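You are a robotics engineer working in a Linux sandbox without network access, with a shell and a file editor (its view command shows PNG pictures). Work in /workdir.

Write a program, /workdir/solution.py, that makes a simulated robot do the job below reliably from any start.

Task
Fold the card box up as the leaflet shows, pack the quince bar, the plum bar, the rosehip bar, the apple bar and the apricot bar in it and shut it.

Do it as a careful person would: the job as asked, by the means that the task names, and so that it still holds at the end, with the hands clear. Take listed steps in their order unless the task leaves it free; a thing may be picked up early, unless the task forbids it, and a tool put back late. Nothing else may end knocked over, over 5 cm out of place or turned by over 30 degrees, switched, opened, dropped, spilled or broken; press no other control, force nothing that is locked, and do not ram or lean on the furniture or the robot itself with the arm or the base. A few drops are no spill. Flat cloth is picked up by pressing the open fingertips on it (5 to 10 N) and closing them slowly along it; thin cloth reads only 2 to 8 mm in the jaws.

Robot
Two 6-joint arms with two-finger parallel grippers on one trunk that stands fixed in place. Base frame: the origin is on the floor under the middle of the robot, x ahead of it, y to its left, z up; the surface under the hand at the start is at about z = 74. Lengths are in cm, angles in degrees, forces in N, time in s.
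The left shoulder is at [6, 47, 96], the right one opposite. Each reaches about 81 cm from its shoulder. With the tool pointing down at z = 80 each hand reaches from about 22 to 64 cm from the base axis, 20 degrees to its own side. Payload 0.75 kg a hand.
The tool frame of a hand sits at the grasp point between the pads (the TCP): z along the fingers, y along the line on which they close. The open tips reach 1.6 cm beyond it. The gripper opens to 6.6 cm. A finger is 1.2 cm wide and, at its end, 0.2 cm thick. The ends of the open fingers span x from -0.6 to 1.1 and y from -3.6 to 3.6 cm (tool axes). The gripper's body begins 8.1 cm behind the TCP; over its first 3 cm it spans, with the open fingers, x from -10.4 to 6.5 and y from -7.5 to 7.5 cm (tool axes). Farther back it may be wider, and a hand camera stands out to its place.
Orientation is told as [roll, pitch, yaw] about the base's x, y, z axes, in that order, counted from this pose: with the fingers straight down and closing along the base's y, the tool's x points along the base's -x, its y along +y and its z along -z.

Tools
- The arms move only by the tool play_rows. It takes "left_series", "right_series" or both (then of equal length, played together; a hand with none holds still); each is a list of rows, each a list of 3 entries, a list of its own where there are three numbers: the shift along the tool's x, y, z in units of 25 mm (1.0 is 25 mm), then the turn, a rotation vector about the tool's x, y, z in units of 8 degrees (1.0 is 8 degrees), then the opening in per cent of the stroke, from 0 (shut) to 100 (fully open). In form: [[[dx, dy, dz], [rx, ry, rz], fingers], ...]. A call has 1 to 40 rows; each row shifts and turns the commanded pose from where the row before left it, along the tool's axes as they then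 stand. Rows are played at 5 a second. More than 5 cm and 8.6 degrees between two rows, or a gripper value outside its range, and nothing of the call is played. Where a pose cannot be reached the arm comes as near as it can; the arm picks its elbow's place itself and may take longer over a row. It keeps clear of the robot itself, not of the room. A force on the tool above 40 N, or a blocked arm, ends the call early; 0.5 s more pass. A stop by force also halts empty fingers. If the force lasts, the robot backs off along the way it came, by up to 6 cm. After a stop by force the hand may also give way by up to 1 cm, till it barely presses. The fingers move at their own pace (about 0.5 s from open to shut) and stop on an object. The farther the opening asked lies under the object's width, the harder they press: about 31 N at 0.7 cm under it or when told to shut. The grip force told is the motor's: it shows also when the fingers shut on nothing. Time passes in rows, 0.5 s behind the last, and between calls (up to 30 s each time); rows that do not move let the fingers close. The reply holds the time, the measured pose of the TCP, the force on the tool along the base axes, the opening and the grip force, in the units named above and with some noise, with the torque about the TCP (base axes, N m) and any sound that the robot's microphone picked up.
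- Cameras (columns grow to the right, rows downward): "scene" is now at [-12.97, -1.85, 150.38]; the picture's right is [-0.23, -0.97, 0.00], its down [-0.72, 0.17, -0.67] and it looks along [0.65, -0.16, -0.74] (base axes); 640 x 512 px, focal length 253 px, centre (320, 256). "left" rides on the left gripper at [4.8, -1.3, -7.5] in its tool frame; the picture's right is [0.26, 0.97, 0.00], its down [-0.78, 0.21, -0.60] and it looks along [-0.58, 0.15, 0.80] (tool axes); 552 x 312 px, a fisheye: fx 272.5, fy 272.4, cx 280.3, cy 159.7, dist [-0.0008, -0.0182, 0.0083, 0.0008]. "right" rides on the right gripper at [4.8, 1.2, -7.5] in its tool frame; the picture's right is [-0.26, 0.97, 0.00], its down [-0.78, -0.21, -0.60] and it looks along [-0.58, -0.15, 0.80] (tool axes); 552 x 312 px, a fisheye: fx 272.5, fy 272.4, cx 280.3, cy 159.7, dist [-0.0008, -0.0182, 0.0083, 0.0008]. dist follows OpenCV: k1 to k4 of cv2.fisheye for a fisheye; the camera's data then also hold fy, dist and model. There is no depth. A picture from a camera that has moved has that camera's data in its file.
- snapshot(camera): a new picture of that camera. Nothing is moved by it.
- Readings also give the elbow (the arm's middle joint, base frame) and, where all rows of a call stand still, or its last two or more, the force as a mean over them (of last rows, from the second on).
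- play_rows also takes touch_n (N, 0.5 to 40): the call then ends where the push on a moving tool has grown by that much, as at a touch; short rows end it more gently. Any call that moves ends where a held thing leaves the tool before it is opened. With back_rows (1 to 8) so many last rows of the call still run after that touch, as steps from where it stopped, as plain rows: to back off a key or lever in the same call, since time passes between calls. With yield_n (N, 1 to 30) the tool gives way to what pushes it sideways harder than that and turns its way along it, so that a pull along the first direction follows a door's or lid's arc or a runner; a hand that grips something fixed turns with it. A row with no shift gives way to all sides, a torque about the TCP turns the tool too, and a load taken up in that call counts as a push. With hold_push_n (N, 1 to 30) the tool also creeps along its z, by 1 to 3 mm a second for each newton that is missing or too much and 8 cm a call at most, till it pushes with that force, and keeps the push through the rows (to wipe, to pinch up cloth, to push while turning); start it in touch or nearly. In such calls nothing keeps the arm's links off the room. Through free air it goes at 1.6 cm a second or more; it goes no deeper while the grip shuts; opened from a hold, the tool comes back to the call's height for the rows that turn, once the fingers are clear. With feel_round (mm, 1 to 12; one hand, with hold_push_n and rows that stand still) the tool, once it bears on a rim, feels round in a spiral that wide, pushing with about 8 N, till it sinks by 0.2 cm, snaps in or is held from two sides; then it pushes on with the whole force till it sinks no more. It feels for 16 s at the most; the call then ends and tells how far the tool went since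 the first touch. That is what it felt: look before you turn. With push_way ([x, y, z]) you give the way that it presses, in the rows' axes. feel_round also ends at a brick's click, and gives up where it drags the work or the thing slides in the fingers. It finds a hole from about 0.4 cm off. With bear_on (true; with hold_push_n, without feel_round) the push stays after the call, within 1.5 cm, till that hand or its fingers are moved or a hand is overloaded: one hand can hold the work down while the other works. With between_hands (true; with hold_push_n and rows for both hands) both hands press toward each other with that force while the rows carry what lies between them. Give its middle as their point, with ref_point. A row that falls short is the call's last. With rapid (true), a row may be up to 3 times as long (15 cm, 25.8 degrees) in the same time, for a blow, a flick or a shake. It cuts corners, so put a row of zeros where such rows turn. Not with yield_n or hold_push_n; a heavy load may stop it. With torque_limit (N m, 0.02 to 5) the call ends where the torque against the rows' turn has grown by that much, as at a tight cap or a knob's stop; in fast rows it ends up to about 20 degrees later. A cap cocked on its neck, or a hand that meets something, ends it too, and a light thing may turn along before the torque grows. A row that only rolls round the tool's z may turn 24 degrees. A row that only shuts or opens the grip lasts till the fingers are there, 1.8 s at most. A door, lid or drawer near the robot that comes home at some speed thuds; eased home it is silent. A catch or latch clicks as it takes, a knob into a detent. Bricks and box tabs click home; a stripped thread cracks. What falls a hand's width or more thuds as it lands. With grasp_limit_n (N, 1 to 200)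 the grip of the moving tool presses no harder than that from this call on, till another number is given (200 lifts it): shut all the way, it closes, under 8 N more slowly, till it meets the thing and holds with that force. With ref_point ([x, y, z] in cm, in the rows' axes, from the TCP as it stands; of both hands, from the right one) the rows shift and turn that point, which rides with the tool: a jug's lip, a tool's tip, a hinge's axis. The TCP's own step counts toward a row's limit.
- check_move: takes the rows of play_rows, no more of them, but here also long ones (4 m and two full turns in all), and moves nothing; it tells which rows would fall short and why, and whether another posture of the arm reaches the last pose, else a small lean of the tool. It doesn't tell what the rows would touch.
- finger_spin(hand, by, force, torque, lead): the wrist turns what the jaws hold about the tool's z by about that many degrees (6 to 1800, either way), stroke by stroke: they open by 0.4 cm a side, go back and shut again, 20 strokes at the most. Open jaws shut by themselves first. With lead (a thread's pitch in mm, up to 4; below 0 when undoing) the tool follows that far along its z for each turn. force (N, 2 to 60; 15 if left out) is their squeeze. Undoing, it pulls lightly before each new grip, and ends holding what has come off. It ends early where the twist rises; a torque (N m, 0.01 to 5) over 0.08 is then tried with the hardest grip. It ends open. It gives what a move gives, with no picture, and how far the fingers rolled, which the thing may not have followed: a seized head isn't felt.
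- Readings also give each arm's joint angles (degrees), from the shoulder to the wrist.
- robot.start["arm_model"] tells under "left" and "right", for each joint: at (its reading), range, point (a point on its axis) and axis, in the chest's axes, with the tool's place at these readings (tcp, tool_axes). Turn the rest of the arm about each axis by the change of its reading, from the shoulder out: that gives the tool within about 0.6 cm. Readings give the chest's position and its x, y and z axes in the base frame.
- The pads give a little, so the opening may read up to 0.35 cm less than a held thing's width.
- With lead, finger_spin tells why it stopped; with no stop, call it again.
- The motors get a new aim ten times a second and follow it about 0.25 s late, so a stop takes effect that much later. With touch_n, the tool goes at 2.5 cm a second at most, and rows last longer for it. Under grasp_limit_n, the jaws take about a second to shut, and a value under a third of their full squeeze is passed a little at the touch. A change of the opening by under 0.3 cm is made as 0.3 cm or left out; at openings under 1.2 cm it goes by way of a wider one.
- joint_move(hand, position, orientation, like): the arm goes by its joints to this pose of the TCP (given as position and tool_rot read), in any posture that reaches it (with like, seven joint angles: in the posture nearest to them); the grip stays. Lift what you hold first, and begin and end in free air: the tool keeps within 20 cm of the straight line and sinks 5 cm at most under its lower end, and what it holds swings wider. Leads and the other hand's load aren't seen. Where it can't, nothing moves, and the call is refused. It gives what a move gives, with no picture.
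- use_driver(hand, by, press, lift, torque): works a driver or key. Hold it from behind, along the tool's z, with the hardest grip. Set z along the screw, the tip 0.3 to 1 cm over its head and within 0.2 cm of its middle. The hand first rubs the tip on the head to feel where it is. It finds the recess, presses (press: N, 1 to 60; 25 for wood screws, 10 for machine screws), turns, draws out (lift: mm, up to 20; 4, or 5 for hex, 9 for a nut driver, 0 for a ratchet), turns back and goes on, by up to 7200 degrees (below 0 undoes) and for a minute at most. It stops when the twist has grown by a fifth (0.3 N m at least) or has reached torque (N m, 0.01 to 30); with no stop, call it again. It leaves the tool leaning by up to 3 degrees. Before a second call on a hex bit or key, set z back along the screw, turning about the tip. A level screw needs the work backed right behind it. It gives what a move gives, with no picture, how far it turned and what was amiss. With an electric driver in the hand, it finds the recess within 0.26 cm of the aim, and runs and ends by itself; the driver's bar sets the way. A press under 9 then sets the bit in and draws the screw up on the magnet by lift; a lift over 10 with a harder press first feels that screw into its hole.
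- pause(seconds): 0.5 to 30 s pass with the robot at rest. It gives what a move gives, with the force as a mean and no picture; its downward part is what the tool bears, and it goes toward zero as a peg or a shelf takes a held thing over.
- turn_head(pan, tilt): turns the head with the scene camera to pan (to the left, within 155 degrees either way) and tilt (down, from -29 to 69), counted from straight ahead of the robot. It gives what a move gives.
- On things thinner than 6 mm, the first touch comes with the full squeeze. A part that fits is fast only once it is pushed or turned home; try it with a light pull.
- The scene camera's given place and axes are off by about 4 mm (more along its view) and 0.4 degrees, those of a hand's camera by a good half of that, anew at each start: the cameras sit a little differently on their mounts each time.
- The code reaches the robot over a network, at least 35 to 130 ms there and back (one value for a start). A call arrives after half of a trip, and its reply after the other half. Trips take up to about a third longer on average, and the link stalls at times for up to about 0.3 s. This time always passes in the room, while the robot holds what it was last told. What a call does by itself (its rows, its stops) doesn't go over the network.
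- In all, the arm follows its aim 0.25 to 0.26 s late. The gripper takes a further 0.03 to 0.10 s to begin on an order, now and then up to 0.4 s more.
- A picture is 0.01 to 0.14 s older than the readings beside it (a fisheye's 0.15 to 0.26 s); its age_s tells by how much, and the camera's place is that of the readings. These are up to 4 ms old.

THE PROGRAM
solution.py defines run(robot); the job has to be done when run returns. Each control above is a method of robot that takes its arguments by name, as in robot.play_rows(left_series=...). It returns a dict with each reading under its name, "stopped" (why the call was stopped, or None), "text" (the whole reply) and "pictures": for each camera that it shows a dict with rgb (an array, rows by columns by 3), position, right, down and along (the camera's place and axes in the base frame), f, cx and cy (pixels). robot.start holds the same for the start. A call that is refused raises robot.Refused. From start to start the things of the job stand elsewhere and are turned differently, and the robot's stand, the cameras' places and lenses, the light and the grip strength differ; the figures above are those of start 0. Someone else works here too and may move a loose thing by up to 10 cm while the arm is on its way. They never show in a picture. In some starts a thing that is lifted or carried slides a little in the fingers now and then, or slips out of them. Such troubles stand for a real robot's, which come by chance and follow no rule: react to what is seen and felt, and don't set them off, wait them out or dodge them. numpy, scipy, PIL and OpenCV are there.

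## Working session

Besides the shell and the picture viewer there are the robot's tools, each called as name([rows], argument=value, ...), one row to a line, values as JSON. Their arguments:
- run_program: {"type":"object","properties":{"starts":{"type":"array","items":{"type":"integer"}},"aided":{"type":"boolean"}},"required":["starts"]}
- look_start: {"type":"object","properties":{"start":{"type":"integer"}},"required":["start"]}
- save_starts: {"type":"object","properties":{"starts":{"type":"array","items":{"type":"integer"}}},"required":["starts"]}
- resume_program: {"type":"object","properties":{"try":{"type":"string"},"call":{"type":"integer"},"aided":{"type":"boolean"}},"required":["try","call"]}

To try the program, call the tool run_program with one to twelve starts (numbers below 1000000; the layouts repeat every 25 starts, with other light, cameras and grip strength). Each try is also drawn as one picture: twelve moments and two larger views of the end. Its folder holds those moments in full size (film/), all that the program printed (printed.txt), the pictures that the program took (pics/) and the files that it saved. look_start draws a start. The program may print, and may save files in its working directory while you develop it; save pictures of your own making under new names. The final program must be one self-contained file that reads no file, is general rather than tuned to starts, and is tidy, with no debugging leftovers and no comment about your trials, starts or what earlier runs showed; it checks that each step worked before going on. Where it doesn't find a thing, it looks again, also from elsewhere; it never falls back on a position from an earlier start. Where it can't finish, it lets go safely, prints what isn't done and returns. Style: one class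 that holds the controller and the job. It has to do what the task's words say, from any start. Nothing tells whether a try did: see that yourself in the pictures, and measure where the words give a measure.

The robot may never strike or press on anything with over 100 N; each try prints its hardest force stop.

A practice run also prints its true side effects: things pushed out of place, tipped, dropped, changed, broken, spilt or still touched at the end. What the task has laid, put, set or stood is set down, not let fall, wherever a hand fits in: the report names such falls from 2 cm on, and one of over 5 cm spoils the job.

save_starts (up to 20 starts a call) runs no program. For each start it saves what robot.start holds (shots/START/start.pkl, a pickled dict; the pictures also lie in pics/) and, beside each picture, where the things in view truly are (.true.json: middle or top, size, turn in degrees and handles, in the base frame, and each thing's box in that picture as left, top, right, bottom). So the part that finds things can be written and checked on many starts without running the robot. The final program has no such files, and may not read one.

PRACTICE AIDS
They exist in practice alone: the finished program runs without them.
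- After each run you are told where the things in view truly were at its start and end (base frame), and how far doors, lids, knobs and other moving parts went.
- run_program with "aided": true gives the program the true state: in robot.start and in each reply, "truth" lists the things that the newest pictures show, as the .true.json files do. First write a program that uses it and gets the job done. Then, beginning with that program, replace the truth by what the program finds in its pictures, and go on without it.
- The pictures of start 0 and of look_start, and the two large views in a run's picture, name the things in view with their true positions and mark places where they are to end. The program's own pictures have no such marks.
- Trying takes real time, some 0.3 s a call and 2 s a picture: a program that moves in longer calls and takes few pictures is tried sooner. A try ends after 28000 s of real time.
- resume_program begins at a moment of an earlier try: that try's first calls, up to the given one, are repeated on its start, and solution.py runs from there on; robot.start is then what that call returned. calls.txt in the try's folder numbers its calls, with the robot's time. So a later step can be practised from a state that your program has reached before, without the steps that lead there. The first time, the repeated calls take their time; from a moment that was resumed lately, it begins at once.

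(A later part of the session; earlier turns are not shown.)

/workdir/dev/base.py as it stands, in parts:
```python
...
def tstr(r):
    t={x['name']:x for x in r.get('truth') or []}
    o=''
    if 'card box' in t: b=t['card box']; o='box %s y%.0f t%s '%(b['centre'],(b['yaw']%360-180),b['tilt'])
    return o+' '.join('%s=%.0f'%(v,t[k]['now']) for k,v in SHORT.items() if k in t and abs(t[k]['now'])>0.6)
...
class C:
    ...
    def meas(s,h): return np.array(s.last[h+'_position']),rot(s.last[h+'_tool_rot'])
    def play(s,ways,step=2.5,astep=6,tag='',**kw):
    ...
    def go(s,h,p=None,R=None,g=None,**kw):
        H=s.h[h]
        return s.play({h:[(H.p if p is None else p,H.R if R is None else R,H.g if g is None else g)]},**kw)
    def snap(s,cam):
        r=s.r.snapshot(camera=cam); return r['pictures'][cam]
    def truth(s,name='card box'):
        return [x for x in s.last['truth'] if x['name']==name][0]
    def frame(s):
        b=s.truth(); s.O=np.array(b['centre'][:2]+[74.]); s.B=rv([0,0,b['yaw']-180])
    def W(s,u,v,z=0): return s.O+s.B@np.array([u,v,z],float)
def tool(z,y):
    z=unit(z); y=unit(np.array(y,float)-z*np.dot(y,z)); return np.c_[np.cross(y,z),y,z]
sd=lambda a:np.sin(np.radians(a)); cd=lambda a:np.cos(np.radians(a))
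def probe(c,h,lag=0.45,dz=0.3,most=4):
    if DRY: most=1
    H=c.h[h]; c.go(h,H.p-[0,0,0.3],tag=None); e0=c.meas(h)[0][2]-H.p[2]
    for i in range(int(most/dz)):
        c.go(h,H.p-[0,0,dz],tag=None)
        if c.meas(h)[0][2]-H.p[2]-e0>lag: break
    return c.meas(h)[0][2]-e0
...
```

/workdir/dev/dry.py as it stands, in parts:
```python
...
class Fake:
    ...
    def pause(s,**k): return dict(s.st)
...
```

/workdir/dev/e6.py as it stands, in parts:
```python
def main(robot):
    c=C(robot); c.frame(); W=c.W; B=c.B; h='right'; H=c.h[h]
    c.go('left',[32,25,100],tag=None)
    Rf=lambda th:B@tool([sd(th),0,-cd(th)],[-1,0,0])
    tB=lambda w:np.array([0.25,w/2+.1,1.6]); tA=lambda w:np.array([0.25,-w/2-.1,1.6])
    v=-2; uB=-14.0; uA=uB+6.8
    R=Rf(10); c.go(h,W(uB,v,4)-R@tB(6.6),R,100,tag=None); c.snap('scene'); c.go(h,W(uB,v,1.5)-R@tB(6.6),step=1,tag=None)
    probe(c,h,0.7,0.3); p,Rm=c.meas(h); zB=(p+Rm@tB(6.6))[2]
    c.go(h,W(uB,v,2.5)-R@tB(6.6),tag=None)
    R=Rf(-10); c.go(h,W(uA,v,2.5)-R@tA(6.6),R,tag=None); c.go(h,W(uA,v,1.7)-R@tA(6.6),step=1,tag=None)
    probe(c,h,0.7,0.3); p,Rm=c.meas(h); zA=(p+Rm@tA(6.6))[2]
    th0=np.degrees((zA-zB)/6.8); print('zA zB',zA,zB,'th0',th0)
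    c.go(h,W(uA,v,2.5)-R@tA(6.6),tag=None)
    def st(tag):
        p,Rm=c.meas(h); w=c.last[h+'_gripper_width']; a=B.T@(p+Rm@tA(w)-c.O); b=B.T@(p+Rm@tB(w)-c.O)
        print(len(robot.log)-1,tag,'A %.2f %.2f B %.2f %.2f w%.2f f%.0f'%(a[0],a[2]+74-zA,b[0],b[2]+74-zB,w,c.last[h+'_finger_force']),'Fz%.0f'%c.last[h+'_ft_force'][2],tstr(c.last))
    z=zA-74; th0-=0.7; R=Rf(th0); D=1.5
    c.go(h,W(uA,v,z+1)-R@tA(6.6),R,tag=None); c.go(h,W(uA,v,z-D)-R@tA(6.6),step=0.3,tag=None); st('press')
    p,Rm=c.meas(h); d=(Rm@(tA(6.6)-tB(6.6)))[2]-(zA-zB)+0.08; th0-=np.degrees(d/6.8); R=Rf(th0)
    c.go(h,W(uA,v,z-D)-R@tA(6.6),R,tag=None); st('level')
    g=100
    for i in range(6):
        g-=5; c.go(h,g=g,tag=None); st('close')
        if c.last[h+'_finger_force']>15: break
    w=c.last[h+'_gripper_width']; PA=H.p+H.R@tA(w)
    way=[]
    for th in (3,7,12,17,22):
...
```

View /tmp/a.png

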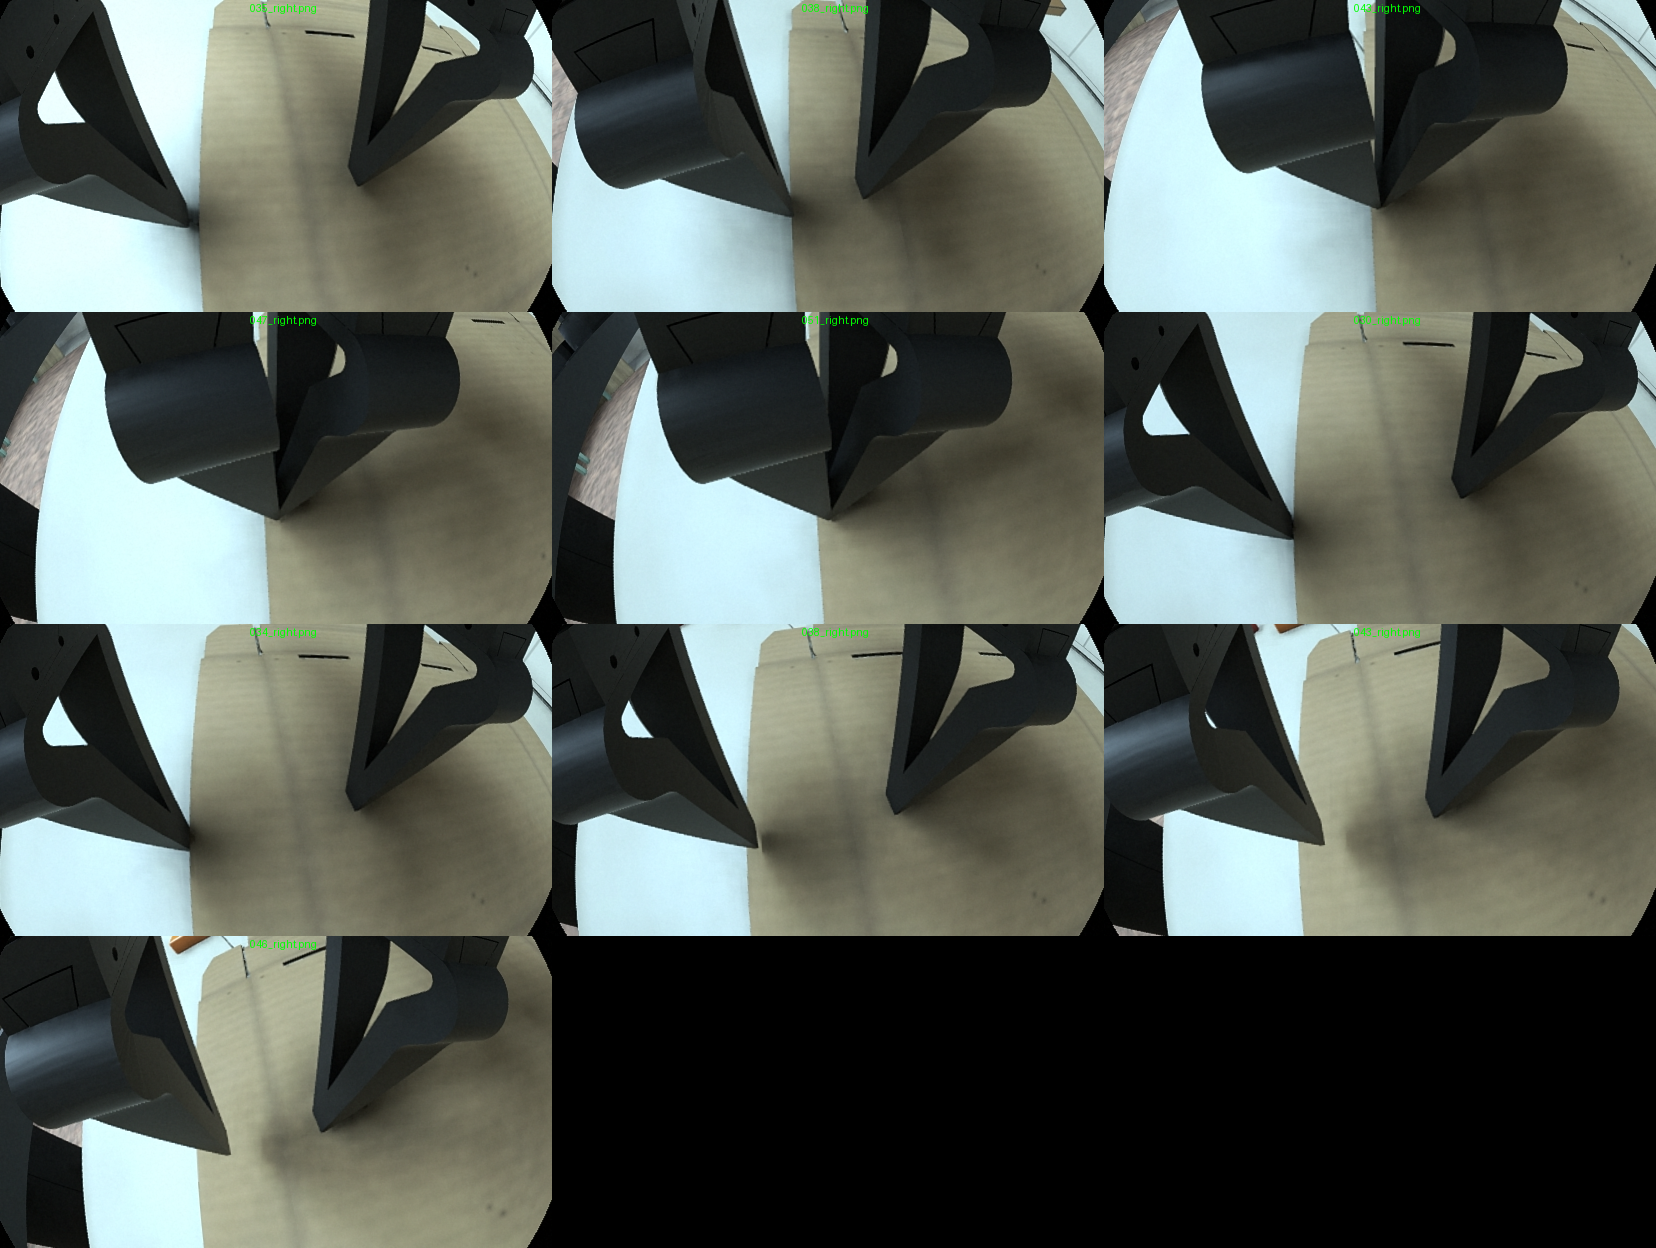

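```bash
cd /workdir; sed -i 's/v=-2; uB=-14.0; uA=uB+6.8/v=-2; uB=-14.6; uA=uB+6.8/; s/th0-=0.7; R=Rf(th0); D=1.5/th0-=0.3; R=Rf(th0); D=1.4/; s/-(zA-zB)+0.08; th0/-(zA-zB)+0.0; th0/' dev/e6.py; cat dev/base.py dev/e6.py > solution.py; python3 dev/dry.py 6
```

```text
dry ok 23 lines
```

run_program(starts=[6], aided=true)

```text
start 6: the program ran to its end; ended at 49 s after 50 calls; force stops 0; side effects: none; picture: runs/023_start6/film.png
truly, at the start (base frame, cm): card box middle [45.7, -14.3, 74.1], turned 165.0 degrees; quince bar middle [50.3, 14.4, 74.9], turned 70.0 degrees; card box inside top [45.6, -14.4, 74.3], turned 165.0 degrees; plum bar middle [60.4, 19.0, 74.9], turned 74.0 degrees; rosehip bar middle [29.9, 17.6, 74.9], turned 21.0 degrees; apple bar middle [42.2, 38.0, 74.9], turned 73.0 degrees; apricot bar middle [38.0, 12.3, 74.9], turned -17.0 degrees; card box right side middle [34.8, -11.4, 74.1], turned to 0.0 degrees (shut 90.0, open 0.0); card box right front ear middle [37.9, 0.1, 74.1], turned to 0.0 degrees (shut 90.0, open 0.0); card box front wall middle [48.7, -2.9, 74.1], turned to -0.0 degrees (shut 90.0, open 0.0); card box wall top middle [49.3, -0.6, 74.1], turned to 0.0 degrees (shut 90.0, open 0.0); card box right back ear middle [31.9, -22.7, 74.1], turned to 0.0 degrees (shut 90.0, open 0.0); card box inner wall middle [49.9, 1.6, 74.1], turned to 0.0 degrees (shut 90.0, open 0.0); card box back wall middle [42.7, -25.6, 74.1], turned to -0.0 degrees (shut 90.0, open 0.0); card box left side middle [56.5, -17.2, 74.1], turned to 0.0 degrees (shut 90.0, open 0.0); card box left front ear middle [59.6, -5.7, 74.1], turned to 0.0 degrees (shut 90.0, open 0.0)
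truly, at the end (base frame, cm): card box middle [47.3, -13.9, 74.1], turned 166.0 degrees; quince bar middle [50.3, 14.4, 74.9], turned 70.0 degrees; card box inside top [47.2, -14.0, 74.3], turned 166.0 degrees; plum bar middle [60.4, 19.0, 74.9], turned 74.0 degrees; rosehip bar middle [29.9, 17.6, 74.9], turned 21.0 degrees; apple bar middle [42.2, 38.0, 74.9], turned 73.0 degrees; apricot bar middle [38.0, 12.3, 74.9], turned -17.0 degrees; card box right side middle [36.4, -11.1, 74.2], turned to 0.1 degrees (shut 90.0, open 0.0); card box right back ear middle [33.5, -22.4, 74.2], turned to 0.2 degrees (shut 90.0, open 0.0); card box back wall middle [44.4, -25.2, 74.1], turned to -0.0 degrees (shut 90.0, open 0.0); card box right front ear middle [39.3, 0.4, 74.2], turned to 0.1 degrees (shut 90.0, open 0.0); card box front wall middle [50.2, -2.5, 74.2], turned to 0.1 degrees (shut 90.0, open 0.0); card box wall top middle [50.7, -0.2, 74.2], turned to -0.0 degrees (shut 90.0, open 0.0); card box left side middle [58.1, -16.6, 74.1], turned to -0.0 degrees (shut 90.0, open 0.0); card box right lid wing middle [31.6, -33.8, 74.2], turned to 0.0 degrees (shut 90.0, open 0.0); card box inner wall middle [51.3, 2.1, 74.2], turned to -0.0 degrees (shut 90.0, open 0.0)
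truly, parts that move: card box right side turns from 90 (shut) to 0 (open) degrees: 0 at the start, 0 to 0.1 on the way, 0.1 at the end; card box right front ear turns from 90 (shut) to 0 (open) degrees: 0 at the start, 0 to 0.1 on the way, 0.1 at the end; card box front wall turns from 90 (shut) to 0 (open) degrees: -0 at the start, -0 to 0.1 on the way, 0.1 at the end; card box wall top turns from 90 (shut) to 0 (open) degrees: 0 at the start, 0 to 0 on the way, -0 at the end; card box right back ear turns from 90 (shut) to 0 (open) degrees: 0 at the start, 0 to 0.2 on the way, 0.2 at the end; card box inner wall turns from 90 (shut) to 0 (open) degrees: 0 at the start, 0 to 0 on the way, -0 at the end; card box back wall turns from 90 (shut) to 0 (open) degrees: -0 at the start, -0 to -0 on the way, -0 at the end; card box left side turns from 90 (shut) to 0 (open) degrees: 0 at the start, 0 to 0 on the way, -0 at the end
zA zB 74.51213529925977 74.20276589352797 th0 2.606700185132727
25 press A -7.84 0.08 B -14.62 0.11 w6.59 f0 Fz29 box [45.6, -14.3, 74.2] y-15 t0 
26 level A -7.83 0.09 B -14.62 0.10 w6.59 f0 Fz28 box [45.6, -14.3, 74.2] y-15 t0 
27 close A -8.05 0.06 B -14.61 0.09 w6.37 f2 Fz27 box [45.6, -14.3, 74.2] y-15 t0 
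28 close A -8.31 0.05 B -14.59 0.08 w6.08 f3 Fz28 box [45.6, -14.3, 74.2] y-15 t0 
29 close A -8.70 -0.01 B -14.61 0.06 w5.72 f3 Fz27 box [45.6, -14.3, 74.2] y-15 t0 
30 close A -8.97 -0.01 B -14.60 0.08 w5.44 f4 Fz29 box [45.6, -14.3, 74.2] y-15 t0 
31 close A -9.28 -0.06 B -14.58 0.05 w5.11 f4 Fz29 box [45.6, -14.3, 74.2] y-15 t0 
32 close A -9.59 -0.07 B -14.57 0.06 w4.79 f5 Fz29 box [45.6, -14.3, 74.2] y-15 t0 
33 roll A -9.01 0.17 B -12.68 1.72 w3.67 f0 Fz15 box [46.4, -13.8, 74.1] y-15 t0 
35 shut A -9.20 0.19 B -12.07 1.49 w2.84 f0 Fz16 box [46.2, -13.8, 74.1] y-15 t0 
36 shut A -9.23 0.18 B -11.59 1.31 w2.30 f0 Fz17 box [46.2, -13.8, 74.1] y-15 t0 
37 shut A -9.29 0.20 B -11.04 1.12 w1.66 f0 Fz17 box [46.1, -13.8, 74.1] y-15 t0 
38 shut A -9.35 0.21 B -10.56 0.94 w1.08 f0 Fz16 box [46.1, -13.8, 74.1] y-15 t0 
39 shut A -9.41 0.21 B -10.00 0.72 w0.43 f0 Fz17 box [46.0, -13.8, 74.1] y-15 t0 
40 shut A -9.44 0.17 B -9.63 0.55 w0.00 f20 Fz19 box [45.8, -13.7, 74.1] y-14 t0 
41 shut A -9.43 0.17 B -9.62 0.55 w0.00 f20 Fz21 box [45.8, -13.7, 74.1] y-14 t0 
42 shut A -9.43 0.16 B -9.61 0.54 w0.00 f20 Fz21 box [45.8, -13.7, 74.1] y-14 t0 
43 shut A -9.42 0.16 B -9.60 0.54 w0.00 f20 Fz20 box [45.9, -13.7, 74.1] y-14 t0 
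44 shut A -9.41 0.16 B -9.60 0.54 w0.00 f21 Fz20 box [45.9, -13.7, 74.1] y-14 t0 
46 open A -8.18 0.18 B -11.80 1.84 w3.67 f0 Fz27 box [46.9, -13.6, 74.1] y-14 t0 
48 up A -6.43 5.90 B -10.38 7.63 w4.00 f0 Fz-6 box [47.3, -13.9, 74.1] y-14 t0
```

```bash
cd /workdir; cat > dev/e6.py <<'EOF'
def main(robot):
    c=C(robot); c.frame(); W=c.W; B=c.B; h='right'; H=c.h[h]
    c.go('left',[32,25,100],tag=None)
    Rf=lambda th:B@tool([sd(th),0,-cd(th)],[-1,0,0])
    tB=lambda w:np.array([0.25,w/2+.1,1.6]); tA=lambda w:np.array([0.25,-w/2-.1,1.6])
    def tips():
        p,Rm=c.meas(h); w=c.last[h+'_gripper_width']; return B.T@(p+Rm@tA(w)-c.O),B.T@(p+Rm@tB(w)-c.O)
    def st(tag):
        a,b=tips(); print(len(robot.log)-1,tag,'A %.2f %.2f B %.2f %.2f w%.2f f%.0f'%(a[0],a[2],b[0],b[2],c.last[h+'_gripper_width'],c.last[h+'_finger_force']),'Fz%.0f'%c.last[h+'_ft_force'][2],tstr(c.last))
    v=-2; uB=-14.8; th=6
    R=Rf(th); c.go(h,W(uB,v,4)-R@tB(6.6),R,100,tag=None); c.snap('scene'); c.go(h,W(uB,v,1.5)-R@tB(6.6),step=1,tag=None)
    z=probe(c,h,0.5,0.3)+(R@tB(6.6))[2]-74; st('probe')
    uB=-13.0; c.go(h,W(uB,v,z-0.1)-R@tB(6.6),step=0.4,tag=None); st('slide')
    D=1.3; c.go(h,W(uB,v,z-D)-R@tB(6.6),step=0.4,tag=None); st('press'); z0=tips()[1][2]
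    for i in range(12):
        th-=0.7; R=Rf(th); c.go(h,W(uB,v,z-D)-R@tB(6.6),R,tag=None); st('lv')
        if tips()[1][2]>z0+0.04: break
    g=100; c.snap(h)
    for i in range(4):
        g-=5; c.go(h,g=g,tag=None); st('close')
        if c.last[h+'_finger_force']>12: break
    w=c.last[h+'_gripper_width']; PA=H.p+H.R@tA(w); th0=th
    way=[]
    for th in (3,7,12,17,22):
        R=Rf(th0-th); w2=w-0.03*th; way.append((PA-R@tA(w2),R,g-th*0.5))
    c.play({h:way},tag=None); st('roll'); c.snap(h); g=H.g
    if c.truth('card box right side')['now']>5:
      for i in range(9):
        w=c.last[h+'_gripper_width']; g=max(0,g-10)
        c.go(h,PA-R@tA(max(0,w-0.3)),R,g,tag=None); st('shut')
    c.snap(h)
    c.go(h,g=60,tag=None); st('open'); robot.pause(seconds=3);  c.go(h,H.p+[0,0,8],tag=None); st('up')
    c.snap(h); c.snap('scene')
EOF
cat dev/base.py dev/e6.py > solution.py; python3 dev/dry.py 6
```

```text
dry ok 23 lines
```

run_program(starts=[6], aided=true)

```text
start 6: the program ran to its end; ended at 32 s after 34 calls; force stops 0; side effects: none; picture: runs/024_start6/film.png
truly, at the start (base frame, cm): card box middle [45.7, -14.3, 74.1], turned 165.0 degrees; quince bar middle [50.3, 14.4, 74.9], turned 70.0 degrees; card box inside top [45.6, -14.4, 74.3], turned 165.0 degrees; plum bar middle [60.4, 19.0, 74.9], turned 74.0 degrees; rosehip bar middle [29.9, 17.6, 74.9], turned 21.0 degrees; apple bar middle [42.2, 38.0, 74.9], turned 73.0 degrees; apricot bar middle [38.0, 12.3, 74.9], turned -17.0 degrees; card box right side middle [34.8, -11.4, 74.1], turned to 0.0 degrees (shut 90.0, open 0.0); card box right front ear middle [37.9, 0.1, 74.1], turned to 0.0 degrees (shut 90.0, open 0.0); card box front wall middle [48.7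, -2.9, 74.1], turned to -0.0 degrees (shut 90.0, open 0.0); card box wall top middle [49.3, -0.6, 74.1], turned to 0.0 degrees (shut 90.0, open 0.0); card box right back ear middle [31.9, -22.7, 74.1], turned to 0.0 degrees (shut 90.0, open 0.0); card box inner wall middle [49.9, 1.6, 74.1], turned to 0.0 degrees (shut 90.0, open 0.0); card box back wall middle [42.7, -25.6, 74.1], turned to -0.0 degrees (shut 90.0, open 0.0); card box left side middle [56.5, -17.2, 74.1], turned to 0.0 degrees (shut 90.0, open 0.0); card box left front ear middle [59.6, -5.7, 74.1], turned to 0.0 degrees (shut 90.0, open 0.0)
truly, at the end (base frame, cm): card box middle [47.4, -14.9, 74.2], turned 164.0 degrees; quince bar middle [50.3, 14.4, 74.9], turned 70.0 degrees; card box inside top [47.3, -15.0, 74.3], turned 164.0 degrees; plum bar middle [60.4, 19.0, 74.9], turned 74.0 degrees; rosehip bar middle [29.9, 17.6, 74.9], turned 21.0 degrees; apple bar middle [42.2, 38.0, 74.9], turned 73.0 degrees; apricot bar middle [38.0, 12.3, 74.9], turned -17.0 degrees; card box right side middle [36.6, -11.8, 74.2], turned to 1.0 degrees (shut 90.0, open 0.0); card box right back ear middle [33.5, -23.1, 74.2], turned to 0.0 degrees (shut 90.0, open 0.0); card box back wall middle [44.2, -26.1, 74.2], turned to -0.0 degrees (shut 90.0, open 0.0); card box right front ear middle [39.8, -0.4, 74.2], turned to 0.1 degrees (shut 90.0, open 0.0); card box front wall middle [50.5, -3.6, 74.2], turned to 0.1 degrees (shut 90.0, open 0.0); card box wall top middle [51.2, -1.3, 74.2], turned to 0.0 degrees (shut 90.0, open 0.0); card box inner wall middle [51.8, 1.0, 74.2], turned to 0.0 degrees (shut 90.0, open 0.0); card box left side middle [58.2, -17.9, 74.2], turned to 0.0 degrees (shut 90.0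, open 0.0); card box right lid wing middle [31.2, -34.4, 74.2], turned to 0.0 degrees (shut 90.0, open 0.0)
truly, parts that move: card box right side turns from 90 (shut) to 0 (open) degrees: 0 at the start, 0 to 1 on the way, 1 at the end; card box right front ear turns from 90 (shut) to 0 (open) degrees: 0 at the start, 0 to 0.1 on the way, 0.1 at the end; card box front wall turns from 90 (shut) to 0 (open) degrees: -0 at the start, -0 to 0.1 on the way, 0.1 at the end; card box wall top turns from 90 (shut) to 0 (open) degrees: 0 at the start, 0 to 0 on the way, 0 at the end; card box right back ear turns from 90 (shut) to 0 (open) degrees: 0 at the start, 0 to 0 on the way, 0 at the end; card box inner wall turns from 90 (shut) to 0 (open) degrees: 0 at the start, 0 to 0 on the way, 0 at the end; card box back wall turns from 90 (shut) to 0 (open) degrees: -0 at the start, -0 to -0 on the way, -0 at the end; card box left side turns from 90 (shut) to 0 (open) degrees: 0 at the start, 0 to 0 on the way, 0 at the end
11 probe A -8.04 1.00 B -14.79 0.28 w6.59 f0 Fz17 box [45.7, -14.3, 74.1] y-15 t0 
12 slide A -6.27 1.05 B -13.02 0.36 w6.59 f0 Fz4 box [46.7, -14.7, 74.2] y-16 t0 
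13 press A -6.13 1.01 B -12.88 0.28 w6.59 f0 Fz24 box [46.8, -14.7, 74.2] y-16 t0 
14 lv A -6.12 0.96 B -12.87 0.29 w6.59 f0 Fz23 box [46.8, -14.7, 74.2] y-16 t0 
15 lv A -6.07 0.86 B -12.84 0.30 w6.59 f0 Fz21 box [46.8, -14.7, 74.2] y-16 t0 
16 lv A -6.06 0.82 B -12.83 0.31 w6.59 f0 Fz23 box [46.8, -14.7, 74.2] y-16 t0 
17 lv A -6.06 0.75 B -12.84 0.31 w6.59 f0 Fz22 box [46.8, -14.7, 74.2] y-16 t0 
18 lv A -6.02 0.64 B -12.80 0.30 w6.59 f0 Fz22 box [46.8, -14.7, 74.2] y-16 t0 
19 lv A -6.01 0.57 B -12.79 0.31 w6.59 f0 Fz20 box [46.8, -14.7, 74.2] y-16 t0 
20 lv A -6.00 0.50 B -12.79 0.32 w6.59 f0 Fz22 box [46.8, -14.7, 74.2] y-16 t0 
21 lv A -5.98 0.43 B -12.77 0.32 w6.59 f0 Fz21 box [46.8, -14.7, 74.2] y-16 t0 
23 close A -6.20 0.39 B -12.77 0.34 w6.37 f2 Fz21 box [46.8, -14.7, 74.1] y-16 t0 
24 close A -6.30 0.38 B -12.66 0.33 w6.16 f5 Fz20 box [47.0, -14.7, 74.1] y-16 t0 
25 close A -6.39 0.41 B -12.49 0.36 w5.90 f7 Fz20 box [47.1, -14.6, 74.1] y-16 t0 
26 close A -6.54 0.37 B -12.28 0.31 w5.54 f6 Fz18 box [47.3, -14.6, 74.1] y-16 t0 
27 roll A -6.71 0.72 B -11.07 2.35 w4.46 f0 Fz15 box [47.6, -14.6, 74.1] y-16 t0 R=1
30 open A -6.80 0.74 B -10.63 2.19 w3.89 f0 Fz13 box [47.5, -14.6, 74.1] y-16 t0 R=1
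32 up A -7.03 7.13 B -10.90 8.65 w3.96 f0 Fz-6 box [47.4, -14.9, 74.2] y-16 t0 R=1
```

```bash
cd /workdir; cat > dev/e6.py <<'EOF'
def main(robot):
    c=C(robot); h='right'; H=c.h[h]
    c.go('left',[32,25,100],tag=None); W=c.W
    Rf=lambda th:c.B@tool([sd(th),0,-cd(th)],[-1,0,0])
    tB=lambda w:np.array([0.25,w/2+.1,1.6]); tA=lambda w:np.array([0.25,-w/2-.1,1.6])
    def tips():
        p,Rm=c.meas(h); w=c.last[h+'_gripper_width']; return c.B.T@(p+Rm@tA(w)-c.O),c.B.T@(p+Rm@tB(w)-c.O)
    def st(tag):
        a,b=tips(); print(len(robot.log)-1,tag,'A %.2f %.2f B %.2f %.2f w%.2f f%.0f'%(a[0],a[2],b[0],b[2],c.last[h+'_gripper_width'],c.last[h+'_finger_force']),'Fz%.0f'%c.last[h+'_ft_force'][2],tstr(c.last))
    c.frame()
    v=-2; uB=-14.8; th=6
    R=Rf(th); c.go(h,W(uB,v,4)-R@tB(6.6),R,100,tag=None); c.snap('scene'); c.go(h,W(uB,v,1.5)-R@tB(6.6),step=1,tag=None)
    z=probe(c,h,0.5,0.3)+(R@tB(6.6))[2]-74
    uB=-13.3; c.go(h,W(uB,v,z-0.1)-R@tB(6.6),step=0.4,tag=None); st('slide')
    D=1.7; th=2; R=Rf(th); c.go(h,W(uB,v,z-D)-R@tB(6.6),R,step=0.4,tag=None); st('press')
    for i in range(12):
        a0,b0=tips(); th-=0.6; R=Rf(th); c.go(h,W(uB,v,z-D)-R@tB(6.6),R,tag=None); st('lv'); a,b=tips()
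        if b[2]-b0[2]>0.03 and b[2]-b0[2]>a0[2]-a[2]: break
    g=100; c.snap(h)
    for i in range(5):
        g-=5; c.go(h,g=g,tag=None); st('close')
        if c.last[h+'_finger_force']>14: break
    w=c.last[h+'_gripper_width']; PA=H.p+H.R@tA(w); th0=th
    for th in (1.5,3,4.5,6,8,10,13,16,20):
        R=Rf(th0-th); w=c.last[h+'_gripper_width']
        if c.last[h+'_finger_force']<8: g-=5
        c.go(h,PA-R@tA(w),R,g,tag=None); st('roll')
        if th>4 and c.truth('card box right side')['now']<2: break
    c.snap(h)
    if c.truth('card box right side')['now']>5:
      for i in range(9):
        w=c.last[h+'_gripper_width']; g=max(0,g-10)
        c.go(h,PA-R@tA(max(0,w-0.3)),R,g,tag=None); st('shut')
    c.snap(h)
    c.go(h,g=max(g,60),tag=None); st('open'); robot.pause(seconds=3);  c.go(h,H.p+[0,0,8],tag=None); st('up')
EOF
cat dev/base.py dev/e6.py > solution.py; python3 dev/dry.py 6
```

```text
dry ok 25 lines
```

run_program(starts=[6], aided=true)

```text
start 6: the program ran to its end; ended at 36 s after 36 calls; force stops 0; side effects: none; picture: runs/025_start6/film.png
truly, at the start (base frame, cm): card box middle [45.7, -14.3, 74.1], turned 165.0 degrees; quince bar middle [50.3, 14.4, 74.9], turned 70.0 degrees; card box inside top [45.6, -14.4, 74.3], turned 165.0 degrees; plum bar middle [60.4, 19.0, 74.9], turned 74.0 degrees; rosehip bar middle [29.9, 17.6, 74.9], turned 21.0 degrees; apple bar middle [42.2, 38.0, 74.9], turned 73.0 degrees; apricot bar middle [38.0, 12.3, 74.9], turned -17.0 degrees; card box right side middle [34.8, -11.4, 74.1], turned to 0.0 degrees (shut 90.0, open 0.0); card box right front ear middle [37.9, 0.1, 74.1], turned to 0.0 degrees (shut 90.0, open 0.0); card box front wall middle [48.7,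 -2.9, 74.1], turned to -0.0 degrees (shut 90.0, open 0.0); card box wall top middle [49.3, -0.6, 74.1], turned to 0.0 degrees (shut 90.0, open 0.0); card box right back ear middle [31.9, -22.7, 74.1], turned to 0.0 degrees (shut 90.0, open 0.0); card box inner wall middle [49.9, 1.6, 74.1], turned to 0.0 degrees (shut 90.0, open 0.0); card box back wall middle [42.7, -25.6, 74.1], turned to -0.0 degrees (shut 90.0, open 0.0); card box left side middle [56.5, -17.2, 74.1], turned to 0.0 degrees (shut 90.0, open 0.0); card box left front ear middle [59.6, -5.7, 74.1], turned to 0.0 degrees (shut 90.0, open 0.0)
truly, at the end (base frame, cm): card box middle [46.1, -14.3, 74.2], turned 165.0 degrees; quince bar middle [50.3, 14.4, 74.9], turned 70.0 degrees; card box inside top [46.1, -14.5, 74.3], turned 165.0 degrees; plum bar middle [60.4, 19.0, 74.9], turned 74.0 degrees; rosehip bar middle [29.9, 17.6, 74.9], turned 21.0 degrees; apple bar middle [42.2, 38.0, 74.9], turned 73.0 degrees; apricot bar middle [38.0, 12.3, 74.9], turned -17.0 degrees; card box right side middle [35.3, -11.4, 74.2], turned to 0.0 degrees (shut 90.0, open 0.0); card box right back ear middle [32.3, -22.7, 74.2], turned to 1.3 degrees (shut 90.0, open 0.0); card box back wall middle [43.0, -25.7, 74.1], turned to -0.0 degrees (shut 90.0, open 0.0); card box right front ear middle [38.4, 0.1, 74.2], turned to 0.1 degrees (shut 90.0, open 0.0); card box front wall middle [49.2, -3.0, 74.2], turned to 0.0 degrees (shut 90.0, open 0.0); card box wall top middle [49.8, -0.7, 74.2], turned to -0.0 degrees (shut 90.0, open 0.0); card box left side middle [56.9, -17.3, 74.2], turned to 0.0 degrees (shut 90.0, open 0.0); card box inner wall middle [50.4, 1.5, 74.2], turned to -0.0 degrees (shut 90.0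, open 0.0); card box right lid wing middle [30.1, -34.0, 74.2], turned to 0.0 degrees (shut 90.0, open 0.0)
truly, parts that move: card box right side turns from 90 (shut) to 0 (open) degrees: 0 at the start, -0.1 to 0 on the way, 0 at the end; card box right front ear turns from 90 (shut) to 0 (open) degrees: 0 at the start, 0 to 0.1 on the way, 0.1 at the end; card box front wall turns from 90 (shut) to 0 (open) degrees: -0 at the start, -0 to -0 on the way, 0 at the end; card box wall top turns from 90 (shut) to 0 (open) degrees: 0 at the start, 0 to 0 on the way, -0 at the end; card box right back ear turns from 90 (shut) to 0 (open) degrees: 0 at the start, 0 to 1.6 on the way, 1.3 at the end; card box inner wall turns from 90 (shut) to 0 (open) degrees: 0 at the start, 0 to 0 on the way, -0 at the end; card box back wall turns from 90 (shut) to 0 (open) degrees: -0 at the start, -0 to -0 on the way, -0 at the end; card box left side turns from 90 (shut) to 0 (open) degrees: 0 at the start, 0 to 0 on the way, 0 at the end
12 slide A -6.49 1.33 B -13.24 0.60 w6.59 f0 Fz2 box [46.2, -14.4, 74.2] y-16 t0 
13 press A -6.30 0.89 B -13.08 0.59 w6.59 f0 Fz32 box [46.3, -14.3, 74.2] y-15 t0 RB=2
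14 lv A -6.23 0.82 B -13.02 0.59 w6.59 f0 Fz32 box [46.3, -14.2, 74.2] y-15 t0 RB=2
15 lv A -6.21 0.75 B -12.99 0.62 w6.59 f0 Fz31 box [46.3, -14.2, 74.2] y-15 t0 RB=2
16 lv A -6.22 0.69 B -13.00 0.62 w6.59 f0 Fz31 box [46.3, -14.2, 74.2] y-15 t0 RB=2
17 lv A -6.19 0.62 B -12.98 0.63 w6.59 f0 Fz30 box [46.3, -14.2, 74.2] y-15 t0 RB=2
18 lv A -6.18 0.53 B -12.97 0.62 w6.59 f0 Fz30 box [46.3, -14.2, 74.2] y-15 t0 RB=2
19 lv A -6.17 0.50 B -12.96 0.63 w6.59 f0 Fz31 box [46.3, -14.2, 74.2] y-15 t0 RB=2
20 lv A -6.17 0.44 B -12.95 0.63 w6.59 f0 Fz30 box [46.3, -14.2, 74.2] y-15 t0 RB=2
21 lv A -6.15 0.39 B -12.94 0.64 w6.59 f0 Fz30 box [46.3, -14.2, 74.1] y-15 t0 RB=1
22 lv A -6.09 0.42 B -12.76 0.67 w6.48 f0 Fz30 box [46.4, -14.1, 74.1] y-16 t0 RB=1
24 close A -6.08 0.42 B -12.75 0.67 w6.48 f0 Fz29 box [46.5, -14.1, 74.1] y-16 t0 RB=1
25 close A -6.13 0.42 B -12.27 0.65 w5.94 f0 Fz29 box [46.5, -14.1, 74.1] y-16 t0 RB=1
26 close A -6.12 0.43 B -11.85 0.66 w5.54 f0 Fz27 box [46.5, -14.1, 74.1] y-16 t0 RB=1
27 close A -6.10 0.44 B -11.63 0.65 w5.33 f1 Fz26 box [46.5, -14.1, 74.1] y-16 t0 RB=1
28 close A -6.15 0.45 B -11.35 0.65 w5.00 f3 Fz26 box [46.5, -14.1, 74.1] y-16 t0 RB=1
29 roll A -6.19 0.49 B -10.95 0.73 w4.57 f0 Fz25 box [46.5, -14.1, 74.1] y-16 t0 RB=1
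30 roll A -6.18 0.51 B -10.61 0.85 w4.25 f0 Fz25 box [46.5, -14.1, 74.1] y-16 t0 RB=1
31 roll A -6.15 0.55 B -10.25 0.97 w3.92 f0 Fz23 box [46.4, -14.1, 74.1] y-16 t0 RB=1
34 open A -6.16 0.55 B -10.25 0.97 w3.92 f0 Fz23 box [46.4, -14.1, 74.1] y-16 t0 RB=1
36 up A -7.04 6.11 B -11.16 6.68 w3.96 f0 Fz-6 box [46.1, -14.3, 74.2] y-15 t0 RB=1
```

```bash
cd /workdir; python3 - <<'EOF'
s=open('dev/e6.py').read()
s=s.replace("""    uB=-13.3; c.go(h,W(uB,v,z-0.1)-R@tB(6.6),step=0.4,tag=None); st('slide')""","""    st('probe'); uB=-12.9; c.go(h,W(uB,v,z-0.55)-R@tB(6.6),step=0.4,tag=None); st('slide'); uB=tips()[1][0]""")
s=s.replace("D=1.7; th=2;","D=1.5; th=3.5;").replace("th-=0.6","th-=0.7")
open('dev/e6.py','w').write(s)
EOF
cat dev/base.py dev/e6.py > solution.py; python3 dev/dry.py 6
```

```text
dry ok 26 lines
```

run_program(starts=[6], aided=true)

```text
start 6: the program ran to its end; ended at 42 s after 34 calls; force stops 0; side effects: none; picture: runs/026_start6/film.png
truly, at the start (base frame, cm): card box middle [45.7, -14.3, 74.1], turned 165.0 degrees; quince bar middle [50.3, 14.4, 74.9], turned 70.0 degrees; card box inside top [45.6, -14.4, 74.3], turned 165.0 degrees; plum bar middle [60.4, 19.0, 74.9], turned 74.0 degrees; rosehip bar middle [29.9, 17.6, 74.9], turned 21.0 degrees; apple bar middle [42.2, 38.0, 74.9], turned 73.0 degrees; apricot bar middle [38.0, 12.3, 74.9], turned -17.0 degrees; card box right side middle [34.8, -11.4, 74.1], turned to 0.0 degrees (shut 90.0, open 0.0); card box right front ear middle [37.9, 0.1, 74.1], turned to 0.0 degrees (shut 90.0, open 0.0); card box front wall middle [48.7, -2.9, 74.1], turned to -0.0 degrees (shut 90.0, open 0.0); card box wall top middle [49.3, -0.6, 74.1], turned to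 0.0 degrees (shut 90.0, open 0.0); card box right back ear middle [31.9, -22.7, 74.1], turned to 0.0 degrees (shut 90.0, open 0.0); card box inner wall middle [49.9, 1.6, 74.1], turned to 0.0 degrees (shut 90.0, open 0.0); card box back wall middle [42.7, -25.6, 74.1], turned to -0.0 degrees (shut 90.0, open 0.0); card box left side middle [56.5, -17.2, 74.1], turned to 0.0 degrees (shut 90.0, open 0.0); card box left front ear middle [59.6, -5.7, 74.1], turned to 0.0 degrees (shut 90.0, open 0.0)
truly, at the end (base frame, cm): card box middle [46.1, -14.1, 74.2], turned 165.0 degrees; quince bar middle [50.3, 14.4, 74.9], turned 70.0 degrees; card box inside top [46.0, -14.3, 74.3], turned 165.0 degrees; plum bar middle [60.4, 19.0, 74.9], turned 74.0 degrees; rosehip bar middle [29.9, 17.6, 74.9], turned 21.0 degrees; apple bar middle [42.2, 38.0, 74.9], turned 73.0 degrees; apricot bar middle [38.0, 12.3, 74.9], turned -17.0 degrees; card box right side middle [35.2, -11.3, 74.2], turned to 0.0 degrees (shut 90.0, open 0.0); card box right back ear middle [32.3, -22.6, 74.2], turned to 0.1 degrees (shut 90.0, open 0.0); card box right front ear middle [38.3, 0.2, 74.2], turned to 0.3 degrees (shut 90.0, open 0.0); card box back wall middle [43.1, -25.5, 74.2], turned to 0.0 degrees (shut 90.0, open 0.0); card box front wall middle [49.0, -2.8, 74.2], turned to 0.0 degrees (shut 90.0, open 0.0); card box wall top middle [49.7, -0.5, 74.2], turned to -0.0 degrees (shut 90.0, open 0.0); card box right lid wing middle [30.2, -34.0, 74.2], turned to 0.0 degrees (shut 90.0, open 0.0); card box inner wall middle [50.3, 1.8, 74.2], turned to -0.0 degrees (shut 90.0, open 0.0); card box left side middle [56.9, -17.0, 74.2], turned to 0.0 degrees (shut 90.0, open 0.0)
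truly, parts that move: card box right side turns from 90 (shut) to 0 (open) degrees: 0 at the start, 0 to 8.2 on the way, 0 at the end; card box right front ear turns from 90 (shut) to 0 (open) degrees: 0 at the start, 0 to 0.3 on the way, 0.3 at the end; card box front wall turns from 90 (shut) to 0 (open) degrees: -0 at the start, -0 to -0 on the way, 0 at the end; card box wall top turns from 90 (shut) to 0 (open) degrees: 0 at the start, 0 to 0 on the way, -0 at the end; card box right back ear turns from 90 (shut) to 0 (open) degrees: 0 at the start, 0 to 0.1 on the way, 0.1 at the end; card box inner wall turns from 90 (shut) to 0 (open) degrees: 0 at the start, 0 to 0 on the way, -0 at the end; card box back wall turns from 90 (shut) to 0 (open) degrees: -0 at the start, -0 to -0 on the way, 0 at the end; card box left side turns from 90 (shut) to 0 (open) degrees: 0 at the start, 0 to 0 on the way, 0 at the end
11 probe A -8.03 0.98 B -14.78 0.28 w6.59 f0 Fz18 box [45.7, -14.3, 74.1] y-15 t0 
12 slide A -7.39 0.93 B -14.15 0.27 w6.59 f0 Fz13 box [45.7, -14.3, 74.1] y-15 t0 
13 press A -7.29 0.80 B -14.06 0.30 w6.59 f0 Fz28 box [45.7, -14.3, 74.1] y-15 t0 
14 lv A -7.26 0.71 B -14.04 0.31 w6.59 f0 Fz26 box [45.7, -14.3, 74.1] y-15 t0 
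15 lv A -7.23 0.60 B -14.01 0.31 w6.59 f0 Fz26 box [45.7, -14.3, 74.1] y-15 t0 
16 lv A -7.22 0.57 B -14.00 0.32 w6.59 f0 Fz26 box [45.7, -14.3, 74.1] y-15 t0 
17 lv A -7.21 0.43 B -14.00 0.31 w6.59 f0 Fz25 box [45.7, -14.3, 74.1] y-15 t0 
18 lv A -7.20 0.38 B -13.99 0.32 w6.59 f0 Fz25 box [45.7, -14.3, 74.1] y-15 t0 
19 lv A -7.10 0.38 B -13.85 0.38 w6.55 f0 Fz24 box [45.8, -14.2, 74.1] y-15 t0 
21 close A -7.06 0.37 B -13.78 0.37 w6.52 f7 Fz22 box [45.8, -14.1, 74.1] y-15 t0 
22 close A -7.01 0.39 B -13.69 0.39 w6.48 f13 Fz22 box [45.9, -14.0, 74.1] y-15 t0 
23 close A -7.30 0.42 B -13.40 0.43 w5.90 f8 Fz23 box [46.2, -14.1, 74.1] y-15 t0 
24 close A -7.27 0.42 B -13.37 0.43 w5.90 f16 Fz22 box [46.3, -14.0, 74.1] y-15 t0 
25 roll A -7.24 0.44 B -13.34 0.55 w5.90 f15 Fz22 box [46.3, -14.0, 74.1] y-15 t0 R=2
26 roll A -7.24 0.43 B -13.33 0.70 w5.90 f15 Fz19 box [46.3, -14.0, 74.1] y-15 t0 R=4
27 roll A -7.21 0.47 B -13.27 0.88 w5.87 f15 Fz21 box [46.3, -14.0, 74.1] y-15 t0 R=6
28 roll A -7.19 0.48 B -13.24 1.05 w5.87 f15 Fz22 box [46.3, -14.0, 74.1] y-15 t0 R=8
29 roll A -7.29 0.53 B -12.70 1.22 w5.26 f0 Fz19 box [46.2, -14.0, 74.1] y-15 t0 
32 open A -7.28 0.53 B -12.69 1.22 w5.26 f0 Fz19 box [46.2, -14.0, 74.1] y-15 t0 
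34 up A -7.97 6.64 B -13.40 7.47 w5.29 f0 Fz-6 box [46.1, -14.1, 74.2] y-15 t0
```

```bash
cd /workdir; python3 - <<'EOF'
s=open('dev/e6.py').read()
s=s.replace("tag=None); st('lv'); a,b=tips()","tag=None); a,b=tips()")
s=s.replace("    g=100; c.snap(h)\n","    st('lv'); th+=0.9; R=Rf(th); c.go(h,W(uB,v,z-D)-R@tB(6.6),R,tag=None); st('lvback')\n    g=100; c.snap(h)\n")
s=s.replace("['_finger_force']>14","['_finger_force']>10").replace("'_finger_force']>14","'_finger_force']>10")
s=s.replace("for th in (1.5,3,4.5,6,8,10,13,16,20):","for th in (2,5,8,11,14,17,20,23,26):").replace("'_finger_force']<8: g-=5","'_finger_force']<11: g-=5").replace("D=1.5","D=1.7")
open('dev/e6.py','w').write(s)
EOF
cat dev/base.py dev/e6.py > solution.py; python3 dev/dry.py 6
```

```text
dry ok 15 lines
```

run_program(starts=[6], aided=true)

```text
start 6: the program ran to its end; ended at 35 s after 35 calls; force stops 0; side effects: none; picture: runs/027_start6/film.png
truly, at the start (base frame, cm): card box middle [45.7, -14.3, 74.1], turned 165.0 degrees; quince bar middle [50.3, 14.4, 74.9], turned 70.0 degrees; card box inside top [45.6, -14.4, 74.3], turned 165.0 degrees; plum bar middle [60.4, 19.0, 74.9], turned 74.0 degrees; rosehip bar middle [29.9, 17.6, 74.9], turned 21.0 degrees; apple bar middle [42.2, 38.0, 74.9], turned 73.0 degrees; apricot bar middle [38.0, 12.3, 74.9], turned -17.0 degrees; card box right side middle [34.8, -11.4, 74.1], turned to 0.0 degrees (shut 90.0, open 0.0); card box right front ear middle [37.9, 0.1, 74.1], turned to 0.0 degrees (shut 90.0, open 0.0); card box front wall middle [48.7, -2.9, 74.1], turned to -0.0 degrees (shut 90.0, open 0.0); card box wall top middle [49.3, -0.6, 74.1], turned to 0.0 degrees (shut 90.0, open 0.0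); card box right back ear middle [31.9, -22.7, 74.1], turned to 0.0 degrees (shut 90.0, open 0.0); card box inner wall middle [49.9, 1.6, 74.1], turned to 0.0 degrees (shut 90.0, open 0.0); card box back wall middle [42.7, -25.6, 74.1], turned to -0.0 degrees (shut 90.0, open 0.0); card box left side middle [56.5, -17.2, 74.1], turned to 0.0 degrees (shut 90.0, open 0.0); card box left front ear middle [59.6, -5.7, 74.1], turned to 0.0 degrees (shut 90.0, open 0.0)
truly, at the end (base frame, cm): card box middle [46.1, -14.0, 74.1], turned 165.0 degrees; quince bar middle [50.3, 14.4, 74.9], turned 70.0 degrees; card box inside top [46.1, -14.2, 74.3], turned 165.0 degrees; plum bar middle [60.4, 19.0, 74.9], turned 74.0 degrees; rosehip bar middle [29.9, 17.6, 74.9], turned 21.0 degrees; apple bar middle [42.2, 38.0, 74.9], turned 73.0 degrees; apricot bar middle [38.0, 12.3, 74.9], turned -17.0 degrees; card box right side middle [35.3, -11.2, 74.2], turned to 0.0 degrees (shut 90.0, open 0.0); card box right back ear middle [32.3, -22.5, 74.2], turned to 0.0 degrees (shut 90.0, open 0.0); card box back wall middle [43.1, -25.4, 74.2], turned to 0.0 degrees (shut 90.0, open 0.0); card box right front ear middle [38.3, 0.3, 74.2], turned to 0.1 degrees (shut 90.0, open 0.0); card box front wall middle [49.1, -2.7, 74.2], turned to 0.0 degrees (shut 90.0, open 0.0); card box wall top middle [49.7, -0.4, 74.2], turned to -0.0 degrees (shut 90.0, open 0.0); card box right lid wing middle [30.3, -33.9, 74.2], turned to 0.0 degrees (shut 90.0, open 0.0); card box inner wall middle [50.3, 1.9, 74.2], turned to -0.0 degrees (shut 90.0, open 0.0); card box left side middle [57.0, -16.9, 74.2], turned to 0.0 degrees (shut 90.0, open 0.0)
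truly, parts that move: card box right side turns from 90 (shut) to 0 (open) degrees: 0 at the start, 0 to 9.3 on the way, 0 at the end; card box right front ear turns from 90 (shut) to 0 (open) degrees: 0 at the start, 0 to 0.1 on the way, 0.1 at the end; card box front wall turns from 90 (shut) to 0 (open) degrees: -0 at the start, -0 to -0 on the way, 0 at the end; card box wall top turns from 90 (shut) to 0 (open) degrees: 0 at the start, 0 to 0 on the way, -0 at the end; card box right back ear turns from 90 (shut) to 0 (open) degrees: 0 at the start, 0 to 0 on the way, 0 at the end; card box inner wall turns from 90 (shut) to 0 (open) degrees: 0 at the start, 0 to 0 on the way, -0 at the end; card box back wall turns from 90 (shut) to 0 (open) degrees: -0 at the start, -0 to -0 on the way, 0 at the end; card box left side turns from 90 (shut) to 0 (open) degrees: 0 at the start, 0 to 0 on the way, 0 at the end
11 probe A -8.05 1.00 B -14.80 0.28 w6.59 f0 Fz17 box [45.7, -14.3, 74.1] y-15 t0 
12 slide A -7.52 0.94 B -14.27 0.30 w6.59 f0 Fz13 box [45.7, -14.3, 74.1] y-15 t0 
13 press A -7.37 0.78 B -14.14 0.28 w6.59 f0 Fz32 box [45.7, -14.3, 74.1] y-15 t0 
19 lv A -7.14 0.37 B -13.86 0.36 w6.52 f0 Fz24 box [45.9, -14.1, 74.1] y-15 t0 
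20 lvback A -7.02 0.47 B -13.81 0.37 w6.59 f0 Fz15 box [46.0, -14.1, 74.2] y-15 t0 
22 close A -7.32 0.47 B -13.82 0.36 w6.30 f0 Fz16 box [46.0, -14.1, 74.2] y-15 t0 
23 close A -7.70 0.47 B -13.84 0.36 w5.94 f1 Fz17 box [46.0, -14.1, 74.2] y-15 t0 
24 close A -7.96 0.44 B -13.80 0.35 w5.65 f1 Fz16 box [46.0, -14.1, 74.2] y-15 t0 
25 close A -8.22 0.43 B -13.78 0.35 w5.36 f3 Fz17 box [45.9, -14.0, 74.1] y-15 t0 
26 close A -8.37 0.40 B -13.79 0.31 w5.22 f6 Fz15 box [45.9, -14.0, 74.1] y-15 t0 
27 roll A -8.47 0.44 B -13.53 0.53 w4.86 f7 Fz26 box [46.1, -14.0, 74.1] y-15 t0 R=2
28 roll A -8.38 0.48 B -13.39 0.86 w4.82 f13 Fz26 box [46.2, -13.9, 74.1] y-15 t0 R=6
29 roll A -8.35 0.52 B -13.33 1.13 w4.82 f12 Fz24 box [46.2, -13.9, 74.1] y-15 t0 R=9
30 roll A -8.33 0.58 B -12.67 1.33 w4.21 f0 Fz22 box [46.2, -13.9, 74.1] y-15 t0 
33 open A -8.34 0.58 B -12.68 1.35 w4.21 f0 Fz22 box [46.2, -13.9, 74.1] y-15 t0 
35 up A -8.26 6.61 B -12.74 7.46 w4.36 f0 Fz-6 box [46.1, -14.0, 74.1] y-15 t0
```

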